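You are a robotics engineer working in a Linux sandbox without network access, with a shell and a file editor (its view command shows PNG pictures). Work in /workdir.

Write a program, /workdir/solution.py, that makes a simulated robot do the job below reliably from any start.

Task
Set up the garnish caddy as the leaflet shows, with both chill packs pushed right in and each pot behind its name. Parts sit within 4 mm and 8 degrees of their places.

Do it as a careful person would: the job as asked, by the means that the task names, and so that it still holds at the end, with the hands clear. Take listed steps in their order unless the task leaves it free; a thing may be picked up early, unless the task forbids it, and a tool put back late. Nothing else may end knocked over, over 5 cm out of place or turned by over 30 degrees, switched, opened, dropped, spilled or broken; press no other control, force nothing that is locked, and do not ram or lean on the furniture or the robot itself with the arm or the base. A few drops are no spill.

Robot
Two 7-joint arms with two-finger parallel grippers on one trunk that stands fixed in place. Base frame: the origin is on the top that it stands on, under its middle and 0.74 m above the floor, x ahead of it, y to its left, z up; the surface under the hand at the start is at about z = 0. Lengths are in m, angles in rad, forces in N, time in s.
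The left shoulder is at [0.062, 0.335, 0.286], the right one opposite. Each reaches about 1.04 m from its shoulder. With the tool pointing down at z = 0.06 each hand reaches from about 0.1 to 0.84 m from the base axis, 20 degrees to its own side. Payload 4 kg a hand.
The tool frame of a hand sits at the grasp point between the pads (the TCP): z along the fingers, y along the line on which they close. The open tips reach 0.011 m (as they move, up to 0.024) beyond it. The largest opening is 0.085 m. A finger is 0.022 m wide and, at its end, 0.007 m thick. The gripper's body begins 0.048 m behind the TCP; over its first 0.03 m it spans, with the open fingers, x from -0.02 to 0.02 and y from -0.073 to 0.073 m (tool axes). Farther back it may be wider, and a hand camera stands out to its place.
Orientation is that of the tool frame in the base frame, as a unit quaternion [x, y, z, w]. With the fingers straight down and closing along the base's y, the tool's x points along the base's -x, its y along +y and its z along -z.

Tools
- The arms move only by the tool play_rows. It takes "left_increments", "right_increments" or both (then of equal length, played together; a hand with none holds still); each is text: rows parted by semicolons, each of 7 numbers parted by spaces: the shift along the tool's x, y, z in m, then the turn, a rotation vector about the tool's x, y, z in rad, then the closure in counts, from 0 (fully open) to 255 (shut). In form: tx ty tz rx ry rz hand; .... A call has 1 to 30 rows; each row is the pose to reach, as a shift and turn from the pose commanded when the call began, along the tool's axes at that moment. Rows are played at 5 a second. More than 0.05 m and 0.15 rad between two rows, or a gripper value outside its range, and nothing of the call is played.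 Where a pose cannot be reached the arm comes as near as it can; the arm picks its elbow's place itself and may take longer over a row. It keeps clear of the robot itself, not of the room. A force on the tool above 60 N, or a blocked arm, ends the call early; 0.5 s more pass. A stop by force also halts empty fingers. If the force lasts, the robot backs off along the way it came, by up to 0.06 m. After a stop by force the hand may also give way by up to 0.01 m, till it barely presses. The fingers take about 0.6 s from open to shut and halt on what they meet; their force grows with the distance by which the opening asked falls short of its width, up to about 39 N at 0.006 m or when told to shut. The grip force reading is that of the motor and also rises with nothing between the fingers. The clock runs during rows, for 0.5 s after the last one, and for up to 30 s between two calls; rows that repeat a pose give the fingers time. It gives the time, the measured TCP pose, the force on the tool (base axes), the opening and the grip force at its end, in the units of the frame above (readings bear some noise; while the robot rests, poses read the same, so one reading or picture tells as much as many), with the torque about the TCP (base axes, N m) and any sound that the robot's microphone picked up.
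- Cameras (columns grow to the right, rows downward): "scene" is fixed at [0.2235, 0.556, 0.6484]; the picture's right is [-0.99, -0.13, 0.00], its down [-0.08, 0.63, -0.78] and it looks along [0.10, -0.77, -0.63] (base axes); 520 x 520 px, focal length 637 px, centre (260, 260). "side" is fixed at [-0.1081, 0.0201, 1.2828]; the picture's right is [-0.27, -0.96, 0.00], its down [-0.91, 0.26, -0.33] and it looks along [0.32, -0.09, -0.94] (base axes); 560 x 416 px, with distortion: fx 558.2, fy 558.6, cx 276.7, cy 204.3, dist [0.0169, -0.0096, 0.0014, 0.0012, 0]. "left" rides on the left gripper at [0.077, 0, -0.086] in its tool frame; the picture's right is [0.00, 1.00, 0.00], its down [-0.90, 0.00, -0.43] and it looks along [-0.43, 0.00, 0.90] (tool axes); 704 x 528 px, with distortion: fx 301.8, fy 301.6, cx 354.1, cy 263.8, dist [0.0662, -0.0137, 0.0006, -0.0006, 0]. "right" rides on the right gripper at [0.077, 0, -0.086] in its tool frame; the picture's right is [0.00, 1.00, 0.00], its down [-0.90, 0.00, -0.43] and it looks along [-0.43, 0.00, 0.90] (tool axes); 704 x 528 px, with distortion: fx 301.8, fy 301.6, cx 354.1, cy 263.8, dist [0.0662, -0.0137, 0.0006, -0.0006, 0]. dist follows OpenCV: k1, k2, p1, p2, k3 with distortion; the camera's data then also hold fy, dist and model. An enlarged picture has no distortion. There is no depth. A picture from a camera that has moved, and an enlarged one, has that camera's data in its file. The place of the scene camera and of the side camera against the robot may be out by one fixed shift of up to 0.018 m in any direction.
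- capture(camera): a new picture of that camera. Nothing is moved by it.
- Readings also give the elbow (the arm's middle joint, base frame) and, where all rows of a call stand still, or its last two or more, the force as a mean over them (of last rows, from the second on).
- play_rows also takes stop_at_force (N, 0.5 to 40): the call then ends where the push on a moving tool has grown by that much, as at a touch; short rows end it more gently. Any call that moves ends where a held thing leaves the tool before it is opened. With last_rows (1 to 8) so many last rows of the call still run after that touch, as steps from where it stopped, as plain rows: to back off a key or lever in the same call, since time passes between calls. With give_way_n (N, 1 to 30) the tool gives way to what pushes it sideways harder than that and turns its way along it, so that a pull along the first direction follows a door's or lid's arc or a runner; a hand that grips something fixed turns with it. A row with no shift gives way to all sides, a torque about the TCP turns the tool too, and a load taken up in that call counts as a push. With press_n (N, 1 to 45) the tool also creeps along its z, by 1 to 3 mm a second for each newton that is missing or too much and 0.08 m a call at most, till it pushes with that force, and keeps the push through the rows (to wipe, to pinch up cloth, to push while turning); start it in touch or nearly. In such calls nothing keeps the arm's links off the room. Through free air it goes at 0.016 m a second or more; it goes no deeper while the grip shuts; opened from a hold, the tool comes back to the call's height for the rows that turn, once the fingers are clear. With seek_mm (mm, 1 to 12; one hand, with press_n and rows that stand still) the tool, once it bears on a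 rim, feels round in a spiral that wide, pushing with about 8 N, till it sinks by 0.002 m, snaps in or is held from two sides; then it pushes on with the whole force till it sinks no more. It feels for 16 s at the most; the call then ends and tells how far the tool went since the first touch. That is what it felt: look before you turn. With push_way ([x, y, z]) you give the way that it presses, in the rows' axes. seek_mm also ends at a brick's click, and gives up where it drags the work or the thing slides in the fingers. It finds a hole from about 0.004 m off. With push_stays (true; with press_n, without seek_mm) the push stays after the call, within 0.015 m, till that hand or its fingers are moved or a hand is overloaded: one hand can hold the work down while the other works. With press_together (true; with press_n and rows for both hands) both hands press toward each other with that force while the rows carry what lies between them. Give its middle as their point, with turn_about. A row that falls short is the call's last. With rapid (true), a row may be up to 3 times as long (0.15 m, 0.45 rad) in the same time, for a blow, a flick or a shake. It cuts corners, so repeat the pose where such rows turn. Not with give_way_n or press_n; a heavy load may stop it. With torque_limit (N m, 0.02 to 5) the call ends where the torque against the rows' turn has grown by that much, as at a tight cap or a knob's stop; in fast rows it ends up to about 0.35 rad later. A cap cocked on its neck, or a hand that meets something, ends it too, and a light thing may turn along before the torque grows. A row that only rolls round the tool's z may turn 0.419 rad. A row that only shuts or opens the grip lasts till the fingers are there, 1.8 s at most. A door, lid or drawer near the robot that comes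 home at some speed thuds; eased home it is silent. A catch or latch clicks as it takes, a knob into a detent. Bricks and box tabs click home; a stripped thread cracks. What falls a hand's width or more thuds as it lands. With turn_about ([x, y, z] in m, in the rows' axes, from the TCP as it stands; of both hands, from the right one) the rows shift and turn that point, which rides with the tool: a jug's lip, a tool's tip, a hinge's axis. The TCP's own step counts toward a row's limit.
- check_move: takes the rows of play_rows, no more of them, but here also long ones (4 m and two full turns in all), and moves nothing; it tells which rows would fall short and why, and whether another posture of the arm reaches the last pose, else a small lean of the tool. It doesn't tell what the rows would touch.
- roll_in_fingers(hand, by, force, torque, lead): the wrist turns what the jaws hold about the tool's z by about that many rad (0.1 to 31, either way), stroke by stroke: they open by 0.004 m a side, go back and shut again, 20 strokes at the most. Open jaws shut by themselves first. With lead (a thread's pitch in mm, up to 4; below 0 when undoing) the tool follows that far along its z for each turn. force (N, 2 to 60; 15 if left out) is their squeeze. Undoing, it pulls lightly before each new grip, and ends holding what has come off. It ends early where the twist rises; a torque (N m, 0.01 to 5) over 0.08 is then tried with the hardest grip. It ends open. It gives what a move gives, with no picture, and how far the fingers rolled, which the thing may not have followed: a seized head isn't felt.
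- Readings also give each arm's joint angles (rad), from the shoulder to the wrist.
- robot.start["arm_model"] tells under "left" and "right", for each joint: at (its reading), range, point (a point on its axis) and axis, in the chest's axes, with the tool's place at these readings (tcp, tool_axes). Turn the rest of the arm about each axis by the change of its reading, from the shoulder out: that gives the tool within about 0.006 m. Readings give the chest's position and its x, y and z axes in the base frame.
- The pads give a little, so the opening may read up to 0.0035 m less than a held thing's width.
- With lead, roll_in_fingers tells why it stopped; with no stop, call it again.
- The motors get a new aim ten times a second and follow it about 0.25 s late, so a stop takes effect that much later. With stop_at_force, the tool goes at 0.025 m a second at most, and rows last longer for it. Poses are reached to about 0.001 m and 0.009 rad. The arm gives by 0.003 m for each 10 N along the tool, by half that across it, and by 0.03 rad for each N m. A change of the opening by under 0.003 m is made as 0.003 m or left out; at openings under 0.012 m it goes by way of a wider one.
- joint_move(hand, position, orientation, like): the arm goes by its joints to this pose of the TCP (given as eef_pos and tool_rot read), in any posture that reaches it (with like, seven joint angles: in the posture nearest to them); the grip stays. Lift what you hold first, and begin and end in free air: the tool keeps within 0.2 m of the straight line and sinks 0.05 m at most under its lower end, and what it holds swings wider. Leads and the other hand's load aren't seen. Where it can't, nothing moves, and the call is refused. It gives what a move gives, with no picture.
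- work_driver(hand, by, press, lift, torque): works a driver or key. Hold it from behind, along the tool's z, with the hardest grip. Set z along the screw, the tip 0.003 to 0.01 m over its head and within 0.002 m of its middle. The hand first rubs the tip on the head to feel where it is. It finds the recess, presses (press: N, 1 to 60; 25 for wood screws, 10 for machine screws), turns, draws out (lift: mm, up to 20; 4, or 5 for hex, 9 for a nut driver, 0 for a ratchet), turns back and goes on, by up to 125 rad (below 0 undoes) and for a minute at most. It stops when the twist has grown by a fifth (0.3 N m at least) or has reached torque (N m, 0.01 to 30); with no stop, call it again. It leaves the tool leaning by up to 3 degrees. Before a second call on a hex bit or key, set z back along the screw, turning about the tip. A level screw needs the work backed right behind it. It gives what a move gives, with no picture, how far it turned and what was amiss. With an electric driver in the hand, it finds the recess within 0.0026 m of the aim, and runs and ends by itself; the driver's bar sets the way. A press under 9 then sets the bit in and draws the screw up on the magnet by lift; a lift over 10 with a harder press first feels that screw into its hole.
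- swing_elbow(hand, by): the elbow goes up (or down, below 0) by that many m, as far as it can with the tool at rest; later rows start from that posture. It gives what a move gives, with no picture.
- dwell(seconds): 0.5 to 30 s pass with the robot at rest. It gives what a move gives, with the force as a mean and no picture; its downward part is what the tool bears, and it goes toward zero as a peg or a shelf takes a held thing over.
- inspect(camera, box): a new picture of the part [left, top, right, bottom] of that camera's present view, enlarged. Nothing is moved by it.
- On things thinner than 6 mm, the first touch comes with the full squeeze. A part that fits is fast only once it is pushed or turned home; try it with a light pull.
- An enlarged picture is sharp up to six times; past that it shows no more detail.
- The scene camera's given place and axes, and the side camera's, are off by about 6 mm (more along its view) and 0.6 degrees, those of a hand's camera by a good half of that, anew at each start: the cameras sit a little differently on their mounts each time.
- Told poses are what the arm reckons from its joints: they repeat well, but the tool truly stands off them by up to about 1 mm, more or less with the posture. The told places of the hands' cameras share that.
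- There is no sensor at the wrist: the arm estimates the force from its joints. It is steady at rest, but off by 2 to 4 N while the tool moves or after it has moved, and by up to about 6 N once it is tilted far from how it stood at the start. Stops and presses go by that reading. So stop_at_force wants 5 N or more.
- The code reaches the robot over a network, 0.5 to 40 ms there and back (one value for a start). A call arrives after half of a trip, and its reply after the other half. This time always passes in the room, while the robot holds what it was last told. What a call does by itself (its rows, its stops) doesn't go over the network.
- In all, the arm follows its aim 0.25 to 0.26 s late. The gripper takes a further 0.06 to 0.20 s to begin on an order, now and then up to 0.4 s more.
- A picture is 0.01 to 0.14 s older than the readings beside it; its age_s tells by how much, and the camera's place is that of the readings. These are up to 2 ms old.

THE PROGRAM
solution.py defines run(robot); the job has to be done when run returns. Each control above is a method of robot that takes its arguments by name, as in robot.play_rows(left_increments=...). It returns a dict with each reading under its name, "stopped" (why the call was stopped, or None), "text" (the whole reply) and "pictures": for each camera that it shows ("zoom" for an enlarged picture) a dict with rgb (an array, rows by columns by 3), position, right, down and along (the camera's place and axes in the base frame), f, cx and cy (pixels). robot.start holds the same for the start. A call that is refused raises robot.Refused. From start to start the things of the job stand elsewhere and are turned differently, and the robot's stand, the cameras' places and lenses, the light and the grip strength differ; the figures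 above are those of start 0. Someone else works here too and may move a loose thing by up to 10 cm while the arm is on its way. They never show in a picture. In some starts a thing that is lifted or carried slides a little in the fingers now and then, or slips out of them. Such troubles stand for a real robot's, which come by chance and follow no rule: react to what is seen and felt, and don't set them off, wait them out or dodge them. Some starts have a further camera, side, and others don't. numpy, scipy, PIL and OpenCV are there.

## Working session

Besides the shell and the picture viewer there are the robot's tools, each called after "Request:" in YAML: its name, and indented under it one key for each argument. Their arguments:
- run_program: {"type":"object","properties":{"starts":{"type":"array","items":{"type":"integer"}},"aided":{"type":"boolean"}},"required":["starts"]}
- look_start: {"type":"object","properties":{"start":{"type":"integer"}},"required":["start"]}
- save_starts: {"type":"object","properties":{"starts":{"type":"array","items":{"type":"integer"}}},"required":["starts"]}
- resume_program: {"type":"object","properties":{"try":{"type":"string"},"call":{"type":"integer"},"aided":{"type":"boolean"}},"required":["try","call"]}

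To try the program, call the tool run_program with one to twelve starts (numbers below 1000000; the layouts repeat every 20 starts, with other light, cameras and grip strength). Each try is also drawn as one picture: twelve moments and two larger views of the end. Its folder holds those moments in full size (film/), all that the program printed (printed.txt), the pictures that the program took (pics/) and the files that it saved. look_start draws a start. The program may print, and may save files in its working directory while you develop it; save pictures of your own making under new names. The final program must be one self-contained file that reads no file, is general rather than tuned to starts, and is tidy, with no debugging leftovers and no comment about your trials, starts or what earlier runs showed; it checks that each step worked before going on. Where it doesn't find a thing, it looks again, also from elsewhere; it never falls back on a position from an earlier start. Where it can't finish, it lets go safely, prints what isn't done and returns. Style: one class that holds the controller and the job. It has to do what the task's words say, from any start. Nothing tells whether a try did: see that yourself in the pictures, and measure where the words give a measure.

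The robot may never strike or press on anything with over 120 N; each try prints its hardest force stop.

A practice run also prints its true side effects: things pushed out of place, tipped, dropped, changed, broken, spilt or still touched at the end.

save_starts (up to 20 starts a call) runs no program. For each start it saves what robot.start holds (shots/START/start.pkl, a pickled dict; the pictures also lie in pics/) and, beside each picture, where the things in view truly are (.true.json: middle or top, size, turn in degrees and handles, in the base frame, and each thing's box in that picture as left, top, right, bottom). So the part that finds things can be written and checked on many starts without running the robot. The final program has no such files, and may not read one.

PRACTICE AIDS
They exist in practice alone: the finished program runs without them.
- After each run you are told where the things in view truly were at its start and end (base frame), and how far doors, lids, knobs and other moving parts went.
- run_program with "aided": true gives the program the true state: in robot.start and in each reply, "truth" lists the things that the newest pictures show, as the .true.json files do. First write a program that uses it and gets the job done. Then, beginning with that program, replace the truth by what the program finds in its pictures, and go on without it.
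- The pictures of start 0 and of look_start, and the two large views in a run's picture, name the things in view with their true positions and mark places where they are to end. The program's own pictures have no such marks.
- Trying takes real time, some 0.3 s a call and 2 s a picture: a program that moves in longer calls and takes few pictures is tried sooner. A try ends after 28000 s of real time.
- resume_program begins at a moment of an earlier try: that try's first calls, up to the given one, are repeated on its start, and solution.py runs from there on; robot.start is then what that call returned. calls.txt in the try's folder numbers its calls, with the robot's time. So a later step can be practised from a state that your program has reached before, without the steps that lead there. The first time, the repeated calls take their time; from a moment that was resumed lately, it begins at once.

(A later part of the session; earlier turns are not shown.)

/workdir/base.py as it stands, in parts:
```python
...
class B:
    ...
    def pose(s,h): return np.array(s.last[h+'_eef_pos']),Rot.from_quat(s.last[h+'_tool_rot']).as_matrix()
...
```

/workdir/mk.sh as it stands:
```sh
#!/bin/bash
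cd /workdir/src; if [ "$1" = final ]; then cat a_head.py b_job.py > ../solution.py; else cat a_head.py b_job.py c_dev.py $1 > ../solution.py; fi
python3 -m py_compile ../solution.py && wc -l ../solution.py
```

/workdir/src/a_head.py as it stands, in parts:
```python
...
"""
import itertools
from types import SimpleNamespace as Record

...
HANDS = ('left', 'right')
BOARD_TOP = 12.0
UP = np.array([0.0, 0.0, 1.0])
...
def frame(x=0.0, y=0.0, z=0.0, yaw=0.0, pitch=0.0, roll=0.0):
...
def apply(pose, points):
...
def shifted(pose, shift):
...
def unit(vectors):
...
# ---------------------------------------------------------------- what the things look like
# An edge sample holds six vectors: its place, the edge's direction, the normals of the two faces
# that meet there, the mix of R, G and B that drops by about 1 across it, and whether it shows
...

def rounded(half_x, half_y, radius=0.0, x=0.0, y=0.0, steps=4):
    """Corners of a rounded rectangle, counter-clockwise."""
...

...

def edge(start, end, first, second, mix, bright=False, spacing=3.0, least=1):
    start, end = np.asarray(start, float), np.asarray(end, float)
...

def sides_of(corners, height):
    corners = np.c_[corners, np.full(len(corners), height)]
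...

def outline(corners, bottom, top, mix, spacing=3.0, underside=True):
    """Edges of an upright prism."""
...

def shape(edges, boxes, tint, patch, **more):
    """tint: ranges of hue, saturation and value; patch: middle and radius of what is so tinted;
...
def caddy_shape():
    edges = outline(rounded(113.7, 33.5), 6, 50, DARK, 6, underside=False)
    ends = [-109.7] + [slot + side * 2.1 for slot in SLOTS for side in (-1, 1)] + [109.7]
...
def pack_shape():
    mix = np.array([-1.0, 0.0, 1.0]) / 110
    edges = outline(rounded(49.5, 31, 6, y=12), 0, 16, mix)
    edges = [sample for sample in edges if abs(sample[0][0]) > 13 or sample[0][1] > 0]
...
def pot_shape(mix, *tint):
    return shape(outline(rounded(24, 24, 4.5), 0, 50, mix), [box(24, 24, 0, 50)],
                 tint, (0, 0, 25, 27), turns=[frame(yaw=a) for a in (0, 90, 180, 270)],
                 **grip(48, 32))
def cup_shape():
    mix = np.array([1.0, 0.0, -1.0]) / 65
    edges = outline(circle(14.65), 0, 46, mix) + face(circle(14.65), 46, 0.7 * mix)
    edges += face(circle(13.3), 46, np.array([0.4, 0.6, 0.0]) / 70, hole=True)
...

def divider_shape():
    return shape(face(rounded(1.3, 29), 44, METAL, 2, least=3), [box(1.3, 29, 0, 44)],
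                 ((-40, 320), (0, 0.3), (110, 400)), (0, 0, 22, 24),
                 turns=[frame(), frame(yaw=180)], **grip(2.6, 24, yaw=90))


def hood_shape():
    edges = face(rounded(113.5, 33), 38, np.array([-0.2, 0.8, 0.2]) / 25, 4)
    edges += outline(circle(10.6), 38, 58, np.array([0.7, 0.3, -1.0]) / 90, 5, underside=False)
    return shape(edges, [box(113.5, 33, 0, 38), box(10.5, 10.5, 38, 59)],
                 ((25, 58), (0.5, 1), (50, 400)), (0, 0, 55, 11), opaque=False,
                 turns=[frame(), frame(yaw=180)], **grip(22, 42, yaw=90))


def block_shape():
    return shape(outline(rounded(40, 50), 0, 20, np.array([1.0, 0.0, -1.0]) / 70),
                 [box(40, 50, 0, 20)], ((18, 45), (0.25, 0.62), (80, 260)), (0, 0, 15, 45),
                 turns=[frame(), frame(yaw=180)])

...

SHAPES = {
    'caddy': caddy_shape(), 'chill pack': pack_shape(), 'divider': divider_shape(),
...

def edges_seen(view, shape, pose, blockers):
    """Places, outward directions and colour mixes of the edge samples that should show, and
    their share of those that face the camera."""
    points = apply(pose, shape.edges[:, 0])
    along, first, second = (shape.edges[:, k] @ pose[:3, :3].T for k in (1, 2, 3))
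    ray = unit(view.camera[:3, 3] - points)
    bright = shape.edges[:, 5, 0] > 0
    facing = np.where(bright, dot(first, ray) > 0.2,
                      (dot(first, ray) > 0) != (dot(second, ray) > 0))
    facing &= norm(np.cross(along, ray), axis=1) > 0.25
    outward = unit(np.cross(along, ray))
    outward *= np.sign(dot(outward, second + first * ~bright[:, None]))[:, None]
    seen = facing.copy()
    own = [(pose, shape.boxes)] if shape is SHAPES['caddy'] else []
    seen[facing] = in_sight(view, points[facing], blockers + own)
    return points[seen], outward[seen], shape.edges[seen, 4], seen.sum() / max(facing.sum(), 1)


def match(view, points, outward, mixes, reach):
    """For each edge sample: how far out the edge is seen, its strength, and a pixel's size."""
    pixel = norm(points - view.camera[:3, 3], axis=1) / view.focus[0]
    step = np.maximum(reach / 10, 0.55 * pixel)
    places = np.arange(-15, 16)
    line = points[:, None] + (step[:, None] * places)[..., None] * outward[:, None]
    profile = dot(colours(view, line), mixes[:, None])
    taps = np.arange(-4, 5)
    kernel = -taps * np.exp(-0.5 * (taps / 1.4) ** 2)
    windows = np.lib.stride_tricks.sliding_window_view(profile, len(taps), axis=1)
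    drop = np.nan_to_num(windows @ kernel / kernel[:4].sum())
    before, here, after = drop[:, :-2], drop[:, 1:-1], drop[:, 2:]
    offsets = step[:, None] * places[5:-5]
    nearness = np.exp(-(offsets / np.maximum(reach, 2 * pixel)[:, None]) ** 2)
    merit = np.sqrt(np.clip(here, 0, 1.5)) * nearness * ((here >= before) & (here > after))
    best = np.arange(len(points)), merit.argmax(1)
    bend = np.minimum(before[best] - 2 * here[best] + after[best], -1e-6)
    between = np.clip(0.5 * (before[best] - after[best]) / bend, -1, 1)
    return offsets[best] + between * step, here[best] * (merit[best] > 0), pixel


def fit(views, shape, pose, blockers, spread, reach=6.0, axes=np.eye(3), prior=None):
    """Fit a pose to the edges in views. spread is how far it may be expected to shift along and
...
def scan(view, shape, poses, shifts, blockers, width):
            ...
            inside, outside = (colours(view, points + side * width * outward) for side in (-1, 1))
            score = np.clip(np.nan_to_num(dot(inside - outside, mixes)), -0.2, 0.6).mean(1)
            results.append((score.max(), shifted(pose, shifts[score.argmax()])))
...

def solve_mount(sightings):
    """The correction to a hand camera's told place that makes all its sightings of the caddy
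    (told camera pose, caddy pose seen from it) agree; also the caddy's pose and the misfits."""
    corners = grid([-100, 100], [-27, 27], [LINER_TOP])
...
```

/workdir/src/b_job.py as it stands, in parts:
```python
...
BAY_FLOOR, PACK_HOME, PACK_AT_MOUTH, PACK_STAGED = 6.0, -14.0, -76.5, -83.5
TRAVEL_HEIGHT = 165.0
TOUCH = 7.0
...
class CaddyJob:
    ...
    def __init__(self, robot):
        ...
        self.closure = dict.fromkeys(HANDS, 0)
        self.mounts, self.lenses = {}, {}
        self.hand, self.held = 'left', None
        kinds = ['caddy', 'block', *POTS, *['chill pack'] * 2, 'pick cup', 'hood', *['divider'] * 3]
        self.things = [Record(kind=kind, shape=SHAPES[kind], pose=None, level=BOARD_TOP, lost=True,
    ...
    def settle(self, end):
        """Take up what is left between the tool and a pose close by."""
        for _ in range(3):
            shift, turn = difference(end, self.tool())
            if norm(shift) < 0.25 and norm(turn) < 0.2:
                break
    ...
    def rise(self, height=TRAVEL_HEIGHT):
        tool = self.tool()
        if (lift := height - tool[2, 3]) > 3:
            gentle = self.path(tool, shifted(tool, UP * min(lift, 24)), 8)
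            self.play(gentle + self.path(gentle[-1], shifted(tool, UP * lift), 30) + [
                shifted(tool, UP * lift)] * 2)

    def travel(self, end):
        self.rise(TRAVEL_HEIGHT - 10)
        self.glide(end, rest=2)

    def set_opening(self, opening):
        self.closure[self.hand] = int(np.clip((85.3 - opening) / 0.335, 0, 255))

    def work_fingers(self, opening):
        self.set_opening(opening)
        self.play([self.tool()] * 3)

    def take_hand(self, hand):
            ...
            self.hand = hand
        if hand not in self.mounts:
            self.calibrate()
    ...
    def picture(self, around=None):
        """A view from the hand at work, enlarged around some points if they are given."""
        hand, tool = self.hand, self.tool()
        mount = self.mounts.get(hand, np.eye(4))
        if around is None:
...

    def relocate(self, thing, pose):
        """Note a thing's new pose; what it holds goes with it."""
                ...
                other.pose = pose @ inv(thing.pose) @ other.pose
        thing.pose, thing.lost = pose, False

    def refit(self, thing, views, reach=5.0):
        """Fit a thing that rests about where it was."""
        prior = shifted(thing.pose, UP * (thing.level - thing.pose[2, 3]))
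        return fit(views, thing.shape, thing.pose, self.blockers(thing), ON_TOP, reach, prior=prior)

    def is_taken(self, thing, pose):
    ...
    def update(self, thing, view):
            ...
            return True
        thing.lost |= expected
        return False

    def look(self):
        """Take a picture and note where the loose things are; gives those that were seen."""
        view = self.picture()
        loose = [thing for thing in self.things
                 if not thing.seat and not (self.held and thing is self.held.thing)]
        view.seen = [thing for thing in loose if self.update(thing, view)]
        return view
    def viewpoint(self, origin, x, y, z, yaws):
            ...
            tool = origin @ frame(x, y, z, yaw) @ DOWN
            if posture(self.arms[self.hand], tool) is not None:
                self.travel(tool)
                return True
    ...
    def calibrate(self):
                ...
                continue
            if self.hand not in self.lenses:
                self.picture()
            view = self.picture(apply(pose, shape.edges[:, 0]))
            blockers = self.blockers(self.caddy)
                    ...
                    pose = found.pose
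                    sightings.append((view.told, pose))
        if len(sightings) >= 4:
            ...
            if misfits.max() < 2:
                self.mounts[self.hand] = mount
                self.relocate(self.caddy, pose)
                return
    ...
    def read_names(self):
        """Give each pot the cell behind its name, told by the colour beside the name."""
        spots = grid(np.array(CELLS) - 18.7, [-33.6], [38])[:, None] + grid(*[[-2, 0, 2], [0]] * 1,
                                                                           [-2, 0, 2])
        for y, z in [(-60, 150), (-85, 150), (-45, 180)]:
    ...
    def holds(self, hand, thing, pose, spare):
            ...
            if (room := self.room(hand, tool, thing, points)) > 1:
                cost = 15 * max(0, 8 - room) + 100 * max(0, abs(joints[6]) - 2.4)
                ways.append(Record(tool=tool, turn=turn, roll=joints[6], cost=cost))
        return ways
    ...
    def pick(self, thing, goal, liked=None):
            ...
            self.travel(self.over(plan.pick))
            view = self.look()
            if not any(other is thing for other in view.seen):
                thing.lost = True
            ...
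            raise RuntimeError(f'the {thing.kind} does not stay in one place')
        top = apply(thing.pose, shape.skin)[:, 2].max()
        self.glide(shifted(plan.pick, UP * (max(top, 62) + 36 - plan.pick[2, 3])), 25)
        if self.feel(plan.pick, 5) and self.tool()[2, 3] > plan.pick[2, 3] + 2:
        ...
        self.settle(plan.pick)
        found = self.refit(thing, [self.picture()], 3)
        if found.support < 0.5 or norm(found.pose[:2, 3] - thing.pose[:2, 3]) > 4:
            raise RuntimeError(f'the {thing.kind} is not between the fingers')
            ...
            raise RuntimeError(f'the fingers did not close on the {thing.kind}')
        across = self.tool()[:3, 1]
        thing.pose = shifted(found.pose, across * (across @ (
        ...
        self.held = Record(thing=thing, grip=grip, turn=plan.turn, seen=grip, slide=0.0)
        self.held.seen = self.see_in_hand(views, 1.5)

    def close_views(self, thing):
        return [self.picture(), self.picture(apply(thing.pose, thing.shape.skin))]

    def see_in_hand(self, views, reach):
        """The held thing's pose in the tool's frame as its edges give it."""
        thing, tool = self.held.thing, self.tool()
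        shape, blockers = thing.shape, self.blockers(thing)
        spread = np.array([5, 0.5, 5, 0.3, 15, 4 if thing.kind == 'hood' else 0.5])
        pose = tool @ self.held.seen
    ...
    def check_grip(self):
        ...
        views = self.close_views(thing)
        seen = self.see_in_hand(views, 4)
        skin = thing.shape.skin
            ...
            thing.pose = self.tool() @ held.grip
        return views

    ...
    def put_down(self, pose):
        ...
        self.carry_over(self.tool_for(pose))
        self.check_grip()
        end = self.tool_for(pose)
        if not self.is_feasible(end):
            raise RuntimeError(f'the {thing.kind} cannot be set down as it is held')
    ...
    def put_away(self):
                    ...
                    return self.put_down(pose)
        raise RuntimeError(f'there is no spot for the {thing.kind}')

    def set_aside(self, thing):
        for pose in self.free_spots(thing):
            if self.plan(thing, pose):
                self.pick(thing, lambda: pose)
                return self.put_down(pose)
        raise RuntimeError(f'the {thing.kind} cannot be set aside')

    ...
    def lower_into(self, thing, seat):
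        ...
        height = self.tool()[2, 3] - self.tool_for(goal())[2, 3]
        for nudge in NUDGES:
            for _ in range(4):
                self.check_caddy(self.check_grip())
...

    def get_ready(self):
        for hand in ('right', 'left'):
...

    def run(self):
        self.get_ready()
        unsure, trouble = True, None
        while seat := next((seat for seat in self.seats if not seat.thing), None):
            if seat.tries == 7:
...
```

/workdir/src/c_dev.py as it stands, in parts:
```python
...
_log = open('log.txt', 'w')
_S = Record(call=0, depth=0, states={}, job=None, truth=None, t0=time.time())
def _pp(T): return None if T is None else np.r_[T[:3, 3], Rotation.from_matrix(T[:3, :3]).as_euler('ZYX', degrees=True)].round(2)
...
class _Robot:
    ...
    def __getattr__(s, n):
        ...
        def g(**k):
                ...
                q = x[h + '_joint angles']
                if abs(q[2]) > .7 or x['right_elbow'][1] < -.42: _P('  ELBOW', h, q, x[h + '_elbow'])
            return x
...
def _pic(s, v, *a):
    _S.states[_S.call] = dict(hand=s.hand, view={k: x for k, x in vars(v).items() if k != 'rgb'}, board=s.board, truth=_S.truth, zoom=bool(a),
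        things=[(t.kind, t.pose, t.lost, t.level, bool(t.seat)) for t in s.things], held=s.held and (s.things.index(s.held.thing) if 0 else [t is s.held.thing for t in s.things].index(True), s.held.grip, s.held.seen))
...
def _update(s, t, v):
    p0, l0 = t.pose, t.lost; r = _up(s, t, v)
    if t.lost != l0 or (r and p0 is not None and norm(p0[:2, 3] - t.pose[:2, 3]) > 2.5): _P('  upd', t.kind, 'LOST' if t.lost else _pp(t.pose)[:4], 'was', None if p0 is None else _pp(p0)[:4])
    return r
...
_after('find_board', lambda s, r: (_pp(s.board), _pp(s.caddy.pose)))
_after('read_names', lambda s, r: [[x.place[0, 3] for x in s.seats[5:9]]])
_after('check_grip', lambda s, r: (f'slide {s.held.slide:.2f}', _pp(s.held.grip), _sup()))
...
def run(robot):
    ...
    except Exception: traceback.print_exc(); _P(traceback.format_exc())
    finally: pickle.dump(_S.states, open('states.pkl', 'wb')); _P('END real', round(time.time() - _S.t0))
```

View /workdir/tmp/m.png

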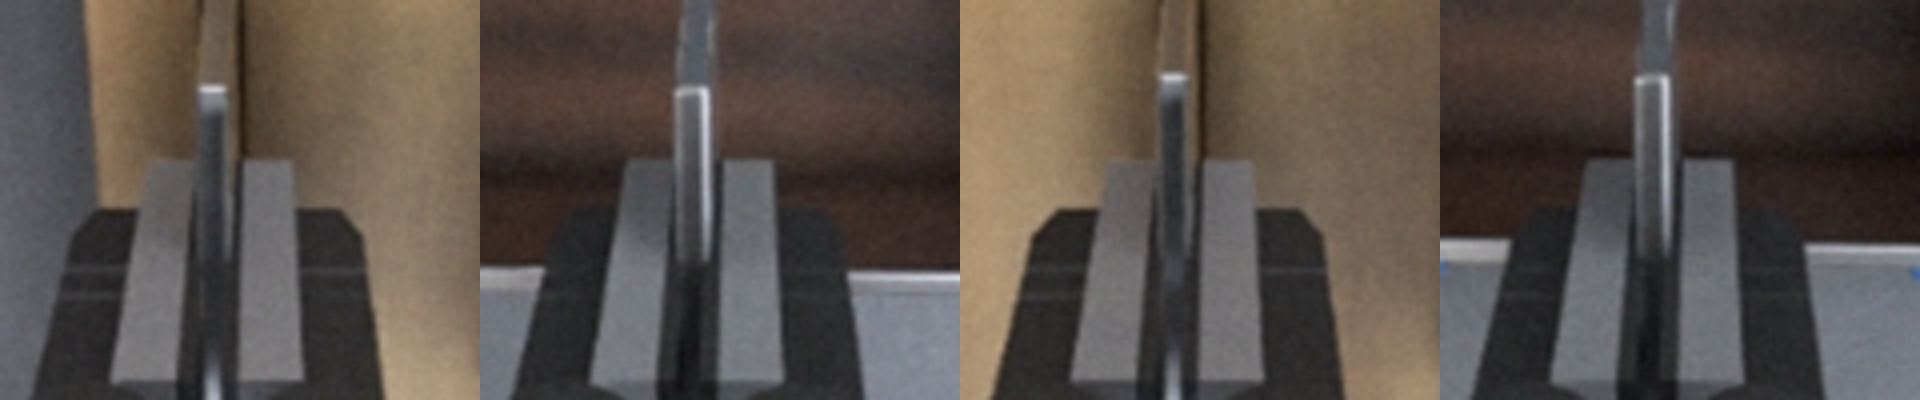

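```bash
cd /workdir/src; cat > /workdir/tmp/ed.py <<'E'
class Ed:
    def __init__(s,f): s.f='/workdir/src/'+f; s.s=open(s.f).read()
    def rep(s,a,b):
        assert s.s.count(a)==1,(s.s.count(a),a[:80]); s.s=s.s.replace(a,b)
    def cut(s,a,b,new):
        assert s.s.count(a)==1,(s.s.count(a),a); i=s.s.index(a); j=s.s.index(b,i+len(a)); s.s=s.s[:i]+new+s.s[j:]
    def save(s): open(s.f,'w').write(s.s)
E
cat > /workdir/tmp/p1.py <<'E'
from ed import Ed
e=Ed('a_head.py')
e.cut("# An edge sample holds six vectors","def rounded","""# An edge sample holds six vectors: its place; the edge's direction; the normals of the two faces
# that meet there; the mix of R, G and B that drops by about 1 across it; and three traits: that
# it shows whenever its first face does (else only in the outline), the radius by which it is
# rounded off, and that it mirrors things and so may be any change of colour.

""")
e.cut("def edge(","def sides_of","""def edge(start, end, first, second, mix, spacing, traits=(0, 0, 0), least=1):
    start, end = np.asarray(start, float), np.asarray(end, float)
    count = max(least, round(norm(end - start) / spacing))
    return [[start + (k + 0.5) / count * (end - start), unit(end - start), first, second, mix,
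             traits] for k in range(count)]


""")
e.cut("def outline(","def shape(",'''def outline(corners, bottom, top, mix, spacing=3.0, bevels=(0, 0)):
    """Edges of an upright prism, with the radii of those on top and, if given, underneath."""
    sides, rise, samples = list(sides_of(corners, top)), UP * (top - bottom), []
    for (start, end, out), (_, _, before) in zip(sides, sides[-1:] + sides):
        samples += edge(start - rise, start, before, out, mix, spacing)
        for drop, normal, bevel in zip((0, rise), (UP, -UP), bevels):
            samples += edge(start - drop, end - drop, normal, out, mix, spacing, (0, bevel, 0))
    return samples


def face(corners, height, mix, spacing=3.0, least=1, hole=False):
    """Edges of a level face that is brighter than what is seen around it."""
    return [sample for start, end, out in sides_of(corners, height) for sample in
            edge(start, end, UP, -out if hole else out, mix, spacing, (1, 0, 0), least)]


''')
e.rep("DARK, 6, underside=False)","DARK, 6, [0])")
e.rep("/ 90, 5, underside=False)","/ 90, 5, [0])")
e.rep("edges = outline(circle(14.65), 0, 46, mix) + face(circle(14.65), 46, 0.7 * mix)","edges = outline(circle(14.65), 0, 46, mix)")
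e.rep("outline(rounded(24, 24, 4.5), 0, 50, mix), [box(24, 24, 0, 50)],\n                 tint,","outline(rounded(24, 24, 4.5), 0, 50, mix, 3, (0.8, 1.5)),\n                 [box(24, 24, 0, 50)], tint,")
e.rep("y=12), 0, 16, mix)","y=12), 0, 16, mix, 3, (1.2, 1.2))")
e.cut("def divider_shape","def hood_shape",'''def divider_shape():
    """Between the fingers its top mirrors the dark hand, and little but its corners shows."""
    corners, mix = [], np.ones(3) / 90
    for side in (-1, 1):
        out, y = np.array([0, side, 0]), side * 29
        corners += edge([-0.9, y, 44], [0.9, y, 44], UP, out, METAL, 0.3, (1, 0.2, 0))
        corners += edge([-0.9, y, 0], [0.9, y, 0], out, -UP, mix, 0.4, (1, 0.3, 1))
        for x in (-1.3, 1.3):
            corners += edge([x, y - side * 2, 44], [x, y - side * 12, 44], UP, [np.sign(x), 0, 0],
                            mix, 5, (1, 0, 1))
    divider = shape(face(rounded(1.3, 29), 44, METAL, 2, least=3), [box(1.3, 29, 0, 44)],
                    ((-40, 320), (0, 0.3), (110, 400)), (0, 0, 22, 24),
                    turns=[frame(), frame(yaw=180)], **grip(2.6, 24, yaw=90))
    divider.in_hand = Record(**{**vars(divider), 'edges': np.array(corners, float)})
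    return divider


''')
e.cut("def edges_seen","def fit(",'''def edges_seen(view, shape, pose, blockers):
    """Places, outward directions and colour mixes of the edge samples that should show, and
    their share of those that face the camera."""
    points = apply(pose, shape.edges[:, 0])
    along, first, second = (shape.edges[:, k] @ pose[:3, :3].T for k in (1, 2, 3))
    always, bevel, mirror = shape.edges[:, 5].T[..., None]
    ray = unit(view.camera[:3, 3] - points)
    facing = np.where(always[:, 0], dot(first, ray) > 0.15,
                      (dot(first, ray) > 0) != (dot(second, ray) > 0))
    facing &= norm(np.cross(along, ray), axis=1) > 0.25
    outward = unit(np.cross(along, ray))
    outward *= np.sign(dot(outward, second + first * (1 - always)))[:, None]
    points += bevel * (outward - first - second)
    seen = facing.copy()
    own = [(pose, shape.boxes)] if shape is SHAPES['caddy'] else []
    seen[facing] = in_sight(view, points[facing], blockers + own)
    mixes = np.c_[shape.edges[:, 4], mirror]
    return points[seen], outward[seen], mixes[seen], seen.sum() / max(facing.sum(), 1)


def contrast(change, mixes):
    """How strongly changes of colour, from outside to inside, speak for edges."""
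    weighted = np.nan_to_num(change) * mixes[..., :3]
    return np.where(mixes[..., 3], np.abs(weighted).sum(-1), weighted.sum(-1))


def match(view, points, outward, mixes, reach):
    """For each edge sample: how far out the edge is seen, its strength, and a pixel's size."""
    pixel = norm(points - view.camera[:3, 3], axis=1) / view.focus[0]
    step = np.maximum(reach / 10, 0.55 * pixel)
    places = np.arange(-15, 16)
    line = points[:, None] + (step[:, None] * places)[..., None] * outward[:, None]
    taps = np.arange(-4, 5)
    kernel = -taps * np.exp(-0.5 * (taps / 1.4) ** 2)
    windows = np.lib.stride_tricks.sliding_window_view(colours(view, line), len(taps), axis=1)
    drop = contrast(windows @ kernel / kernel[:4].sum(), mixes[:, None])
    before, here, after = drop[:, :-2], drop[:, 1:-1], drop[:, 2:]
    offsets = step[:, None] * places[5:-5]
    nearness = np.exp(-(offsets / np.maximum(reach, 2 * pixel)[:, None]) ** 2)
    merit = np.sqrt(np.clip(here, 0, 1.5)) * nearness * ((here >= before) & (here > after))
    best = np.arange(len(points)), merit.argmax(1)
    bend = np.minimum(before[best] - 2 * here[best] + after[best], -1e-6)
    between = np.clip(0.5 * (before[best] - after[best]) / bend, -1, 1)
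    return offsets[best] + between * step, here[best] * (merit[best] > 0), pixel


''')
e.rep("np.clip(np.nan_to_num(dot(inside - outside, mixes)), -0.2, 0.6)","np.clip(contrast(inside - outside, mixes), -0.2, 0.6)")
e.rep("(told camera pose, caddy pose seen from it)","(told camera pose, caddy pose seen from it)")
e.rep("def solve_mount",'''def lens_of(shot):
    return {'focus': np.array([shot['f'], shot.get('fy', shot['f'])]),
            'centre': np.array([shot['cx'], shot['cy']]) - 0.5,
            'dist': shot.get('dist', np.zeros(5))}


def solve_mount''')
e.save()
e=Ed('b_job.py')
e.rep("        self.mounts, self.lenses = {}, {}\n        self.hand, self.held = 'left', None\n","""        self.cameras = {}
        for self.hand in HANDS[::-1]:
            shot = robot.start['pictures'][self.hand]
            told = pose_from(shot['position'], np.c_[shot['right'], shot['down'], shot['along']])
            self.cameras[self.hand] = Record(place=inv(self.tool()) @ told, calibrated=False,
                                             size=np.array(shot['rgb'].shape[1::-1]), white=None,
                                             **lens_of(shot))
        self.held = None
""")
e.rep("""        self.rise(TRAVEL_HEIGHT - 10)
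        self.glide(end, rest=2)
""",'''        """Move the empty hand over everything; an elbow that has wandered is put back up."""
        joints = self.now[self.hand + '_joint angles']
        if abs(joints[2]) > 0.4 and posture(self.arms[self.hand], self.high(end)) is not None:
            self.rise(SWING_HEIGHT)
            self.swing_to(self.high(end))
        self.rise(TRAVEL_HEIGHT - 10)
        self.glide(end, rest=2)

    @staticmethod
    def high(tool):
        return shifted(tool, UP * max(0, SWING_HEIGHT - tool[2, 3]))

    def swing_to(self, tool):
        self.now = self.robot.joint_move(
            hand=self.hand, position=(tool[:3, 3] / 1000).tolist(),
            orientation=Rotation.from_matrix(tool[:3, :3]).as_quat().tolist(),
            like=posture(self.arms[self.hand], tool).tolist())
''')
e.rep("TRAVEL_HEIGHT = 165.0","TRAVEL_HEIGHT, SWING_HEIGHT = 165.0, 205.0")
e.rep("if hand not in self.mounts:","if not self.cameras[hand].calibrated:")
e.cut("        hand, tool = self.hand, self.tool()\n        mount","    def relocate",'''        eye, tool = self.cameras[self.hand], self.tool()
        eye.camera = tool @ eye.place
        if around is None:
            shot = self.robot.capture(camera=self.hand)['pictures'][self.hand]
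        else:
            pixels = np.clip(project(eye, around), 0, eye.size)
            low, high = pixels.min(0), pixels.max(0)
            half = np.clip((high - low) / 2 + 14, eye.size / 14, eye.size / 2)
            middle = np.clip((low + high) / 2, half, eye.size - half)
            window = [int(value) for value in np.r_[middle - half, middle + half]]
            shot = self.robot.inspect(camera=self.hand, box=window)['pictures']['zoom']
        view = Record(rgb=cv2.GaussianBlur(shot['rgb'].astype(np.float32), (0, 0), 0.6),
                      camera=eye.camera, tool=tool, opening=self.opening(), **lens_of(shot))
        if around is None or eye.white is None:
            eye.white = self.board_colour(view, eye.white)
        view.rgb *= 100 / eye.white
        return view

    def board_colour(self, view, before):
        spots = apply(self.board, grid(np.arange(-275, 276, 10), np.arange(-145, 146, 10), [0]))
        things = [(thing.pose, thing.shape.boxes) for thing in self.things if not thing.lost]
        greys = colours(view, spots[in_sight(view, spots, things)])
        if len(greys) > 40:
            greys = greys[tinted(greys, ((-40, 320), (0, 0.35), (40, 200)))]
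        if len(greys) > 40:
            return np.median(greys, axis=0)
        return np.median(view.rgb, axis=(0, 1)) if before is None else before

''')
e.rep("""        thing.pose, thing.lost = pose, False

    def refit(self, thing, views, reach=5.0):
        \"\"\"Fit a thing that rests about where it was.\"\"\"
        prior = shifted(thing.pose, UP * (thing.level - thing.pose[2, 3]))
        return fit(views, thing.shape, thing.pose, self.blockers(thing), ON_TOP, reach, prior=prior)
""","""        if thing is self.block and thing.pose is None:
            for divider, slot in zip(self.things[-3:], BLOCK_SLOTS):
                divider.pose, divider.level = pose @ slot, BOARD_TOP + slot[2, 3]
                divider.holder, divider.lost = thing, False
        thing.pose, thing.lost = pose, False

    def refit(self, thing, views, reach=5.0, shape=None):
        \"\"\"Fit a thing that rests about where it was.\"\"\"
        prior = shifted(thing.pose, UP * (thing.level - thing.pose[2, 3]))
        return fit(views, shape or thing.shape, thing.pose, self.blockers(thing), ON_TOP, reach,
                   prior=prior)
""")
e.rep("""        thing.lost |= expected
        return False

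    def look(self):
        \"\"\"Take a picture and note where the loose things are; gives those that were seen.\"\"\"
        view = self.picture()
        loose = [thing for thing in self.things
                 if not thing.seat and not (self.held and thing is self.held.thing)]
""","""        if expected and tint_share(view, thing.shape, thing.pose, self.blockers(thing)) < 0.3:
            thing.lost = True
        return False

    def look(self, wanted=None):
        \"\"\"Take a picture and note where the loose things are. A divider in its block shows well
        only from over it, and is left to go with the block unless it is wanted.\"\"\"
        view = self.picture()
        loose = [thing for thing in self.things
                 if thing is wanted or thing.lost or not thing.holder]
""")
e.rep("""            if posture(self.arms[self.hand], tool) is not None:
                self.travel(tool)""","""            joints = posture(self.arms[self.hand], tool)
            if joints is not None and joints[1] > 0.05:
                self.travel(tool)""")
e.rep("""            if self.hand not in self.lenses:
                self.picture()
""","")
e.rep("sightings.append((view.told, pose))","sightings.append((view.camera, pose))")
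e.rep("                self.mounts[self.hand] = mount\n","                eye = self.cameras[self.hand]\n                eye.place, eye.calibrated = eye.place @ mount, True\n")
e.rep("""grid(*[[-2, 0, 2], [0]] * 1,
                                                                           [-2, 0, 2])""","""grid(dots, [0], dots)""")
e.rep("        spots = grid(np.array(CELLS)","        dots = [-2, 0, 2]\n        spots = grid(np.array(CELLS)")
e.rep("""                cost = 15 * max(0, 8 - room) + 100 * max(0, abs(joints[6]) - 2.4)
""","""                cost = (15 * max(0, 8 - room) + 100 * max(0, abs(joints[6]) - 2.4)
                        + 150 * max(0, 0.45 - joints[1]))
""")
e.rep("view = self.look()\n            if not any","view = self.look(thing)\n            if not any")
e.rep("found = self.refit(thing, [self.picture()], 3)\n        if found.support < 0.5 or","found = self.refit(thing, [self.picture()], 3, in_hand(shape))\n        if found.support < 0.45 or")
e.cut("        across = self.tool()[:3, 1]","    def close_views",'''        tool = self.tool()
        held_at = apply(found.pose, (inv(thing.pose) @ plan.pick)[:3, 3])
        thing.pose = shifted(found.pose, tool[:3, 1] * (tool[:3, 1] @ (tool[:3, 3] - held_at)))
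        if thing.kind in ('divider', 'chill pack', *POTS):
            thing.pose = turned(thing.pose, UP * difference(tool, plan.pick)[1][2]
                                - UP * difference(thing.pose, before)[1][2])
        views = self.close_views(thing)
        thing.pose = self.refit(thing, views, 2, in_hand(shape)).pose
        if thing.seat:
            thing.seat.thing = thing.seat = None
        thing.holder = None
        grip = inv(tool) @ thing.pose
        self.held = Record(thing=thing, grip=grip, turn=plan.turn, seen=grip, first=None)
        self.held.seen = self.see_in_hand(views, 1.2)
        self.held.first = self.held.seen, grip

''')
e.rep("        top = apply(thing.pose, shape.skin)[:, 2].max()\n        self.glide","        before, top = thing.pose, apply(thing.pose, shape.skin)[:, 2].max()\n        self.glide")
e.rep("shape, blockers = thing.shape, self.blockers(thing)\n        spread","shape, blockers = in_hand(thing.shape), self.blockers(thing)\n        spread")
e.cut("        seen = self.see_in_hand(views, 4)","        return views",'''        held.seen = self.see_in_hand(views, 1.5)
        (seen, grip), skin = held.first, thing.shape.skin
        held.slide = norm(apply(held.seen, skin) - apply(seen, skin), axis=1).max()
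        held.grip = held.seen @ inv(seen) @ grip if held.slide > 0.8 else grip
        thing.pose = self.tool() @ held.grip
''')
e.rep("""        self.check_grip()
        end = self.tool_for(pose)
""","""        with contextlib.suppress(RuntimeError):
            self.check_grip()
        end = self.tool_for(pose)
""")
e.rep("""        raise RuntimeError(f'there is no spot for the {thing.kind}')
""","""        raise RuntimeError(f'there is no spot for the {thing.kind}')

    def let_go(self):
        \"\"\"Lower the held thing till it touches whatever is under it, and open the fingers.\"\"\"
        thing, tool = self.held.thing, self.tool()
        self.held, thing.lost = None, True
        self.feel(shifted(tool, UP * (BOARD_TOP + 26 - tool[2, 3])), 3)
""")
e.cut("        for _ in range(3):\n            try:\n                if self.held","    def get_ready",'''        for attempt in range(5):
            with contextlib.suppress(RuntimeError, self.robot.Refused):
                if self.held:
                    (self.put_away if attempt < 3 else self.let_go)()
                self.work_fingers(max(self.opening() + 8, 20))
                return self.rise()

''')
e.cut("    def get_ready","        unsure, trouble","""    def run(self):
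        for self.hand in HANDS[::-1]:
            self.swing_to(PARKS[self.hand])
""")
e.rep("        for nudge in NUDGES:\n","        for nudge in NUDGES[:4 if thing.kind == 'divider' else None]:\n")
e.save()
e=Ed('a_head.py')
e.rep("import itertools\n","import contextlib\nimport itertools\n")
e.rep("SHAPES = {","def in_hand(shape):\n    return getattr(shape, 'in_hand', shape)\n\n\nSHAPES = {")
e.save()
e=Ed('c_dev.py')
e.rep("view={k: x for k, x in vars(v).items() if k != 'rgb'}","view={**{k: x for k, x in vars(v).items() if k != 'rgb'}, 'white': s.cameras[s.hand].white}")
e.rep("if abs(q[2]) > .7 or x['right_elbow'][1] < -.42: _P('  ELBOW', h, q, x[h + '_elbow'])","_S.q.append((_S.call, h, q, x[h + '_elbow'], x[h + '_eef_pos']))\n                if x['right_elbow'][1] < -.42 or abs(q[2]) > 1.1: _P('  ELBOW', h, q, x[h + '_elbow'])")
e.rep("_S = Record(call=0,","_S = Record(q=[], call=0,")
e.rep("pickle.dump(_S.states, open('states.pkl', 'wb'));","pickle.dump(_S.states, open('states.pkl', 'wb')); pickle.dump(_S.q, open('q.pkl', 'wb'));")
e.rep("_P('END real', round(time.time() - _S.t0))","_P('END real', round(time.time() - _S.t0), 'cpu', round(time.process_time()))")
e.rep("_after('read_names'","_after('swing_to', lambda s, r, t: [s.hand, s.now[s.hand + '_joint angles']])\n_after('read_names'")
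e.rep("> 2.5): _P('  upd'","> 4): _P('  upd'")
e.save()
E
cd /workdir/tmp; python3 p1.py && ../mk.sh; cat > t6.py <<'E'
from st import *
r='011_start0'; S=states(r)
def V(c):
    v=view(r,S,c); v.told=v.tool@TOLD; v.camera=v.told@M.get(S[c]['hand'],np.eye(4)); return v
M={}; sh=SHAPES['caddy']
for h,cs in (('left',(6,8,10,12,14)),('right',(48,50,53,55,57))):
    L=[]
    for c in cs:
        v=V(c); p=scan(v,sh,[frame(360,-95.4,12,-90)],grid(*[np.arange(-14,15,2)]*2,[0]),[],2)[0][1]; L.append((v.camera,fit([v],sh,p,[],np.array([20,20,10,1,1,10.]),5).pose))
    m,cd,w=solve_mount(L); M[h]=m; print(h,pp(m),pp(cd),w)
sh=SHAPES['divider'].in_hand; ims=[]
for a,seq in ((235,(239,242)),(262,(266,269,273,281,289))):
    vs=[V(a),V(a+1)]; T=vs[0].tool; p=T@frame(0,0,47,-90,0,180); p=frame(*p[:2,3],17,yaw_of(p))
    f=fit(vs,sh,p,[],ON_TOP,2.5); g=inv(T)@f.pose; print(a,pp(g),f.support,f.share)
    for c in (a,)+seq:
        vs=[V(c),V(c+1)]; T=vs[0].tool; f=fit(vs,sh,T@g,[],np.array([5,.5,5,.3,15,.5]),1.5,T[:3,:3]); print('  ',c,pp(inv(T)@f.pose),round(f.support,2),round(f.share,2))
        if c in(235,239,262,269,289): ims.append(draw(vs[1],[(sh,f.pose)],2)[:,560:840])
show(ims,5)
E
python3 t6.py
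```

```text
1377 ../solution.py
left [ 3.85  2.86 -0.57 -0.09 -0.03  0.13] [360.77 -95.14  12.   -90.17   0.     0.  ] [0.34 0.15 0.35 0.22 0.5 ]
right [ 0.05 -0.06 -3.13  0.35 -0.15 -0.11] [360.05 -94.94  12.   -90.2    0.     0.  ] [0.44 0.23 0.38 0.24 0.3 ]
235 [ -0.6    0.36  47.43 -88.9   -0.   180.  ] 0.8695652173913043 0.9583333333333334
   235 [  -1.09    0.33   48.34  -88.89   -0.01 -179.98] 0.89 0.96
   239 [ -1.11  -0.05  48.55 -88.9   -0.06 179.89] 0.75 1.0
   242 [ -1.13  -0.04  48.55 -88.89  -0.06 179.9 ] 0.77 1.0
262 [  0.62  -0.13  48.08 -90.28  -0.09 179.6 ] 0.9166666666666666 1.0
   262 [  0.22  -0.15  49.08 -90.29  -0.09 179.46] 0.92 1.0
   266 [  0.11  -0.2   49.45 -90.31  -0.1  179.33] 0.67 1.0
   269 [  0.21  -0.24  49.34 -90.26  -0.1  179.27] 0.71 1.0
   273 [  0.11  -0.32  49.47 -90.16  -0.12 179.32] 0.73 1.0
   281 [  0.07  -0.31  49.49 -90.15  -0.11 179.34] 0.67 1.0
   289 [  0.07  -0.26  49.48 -90.27  -0.11 179.37] 0.62 1.0
```

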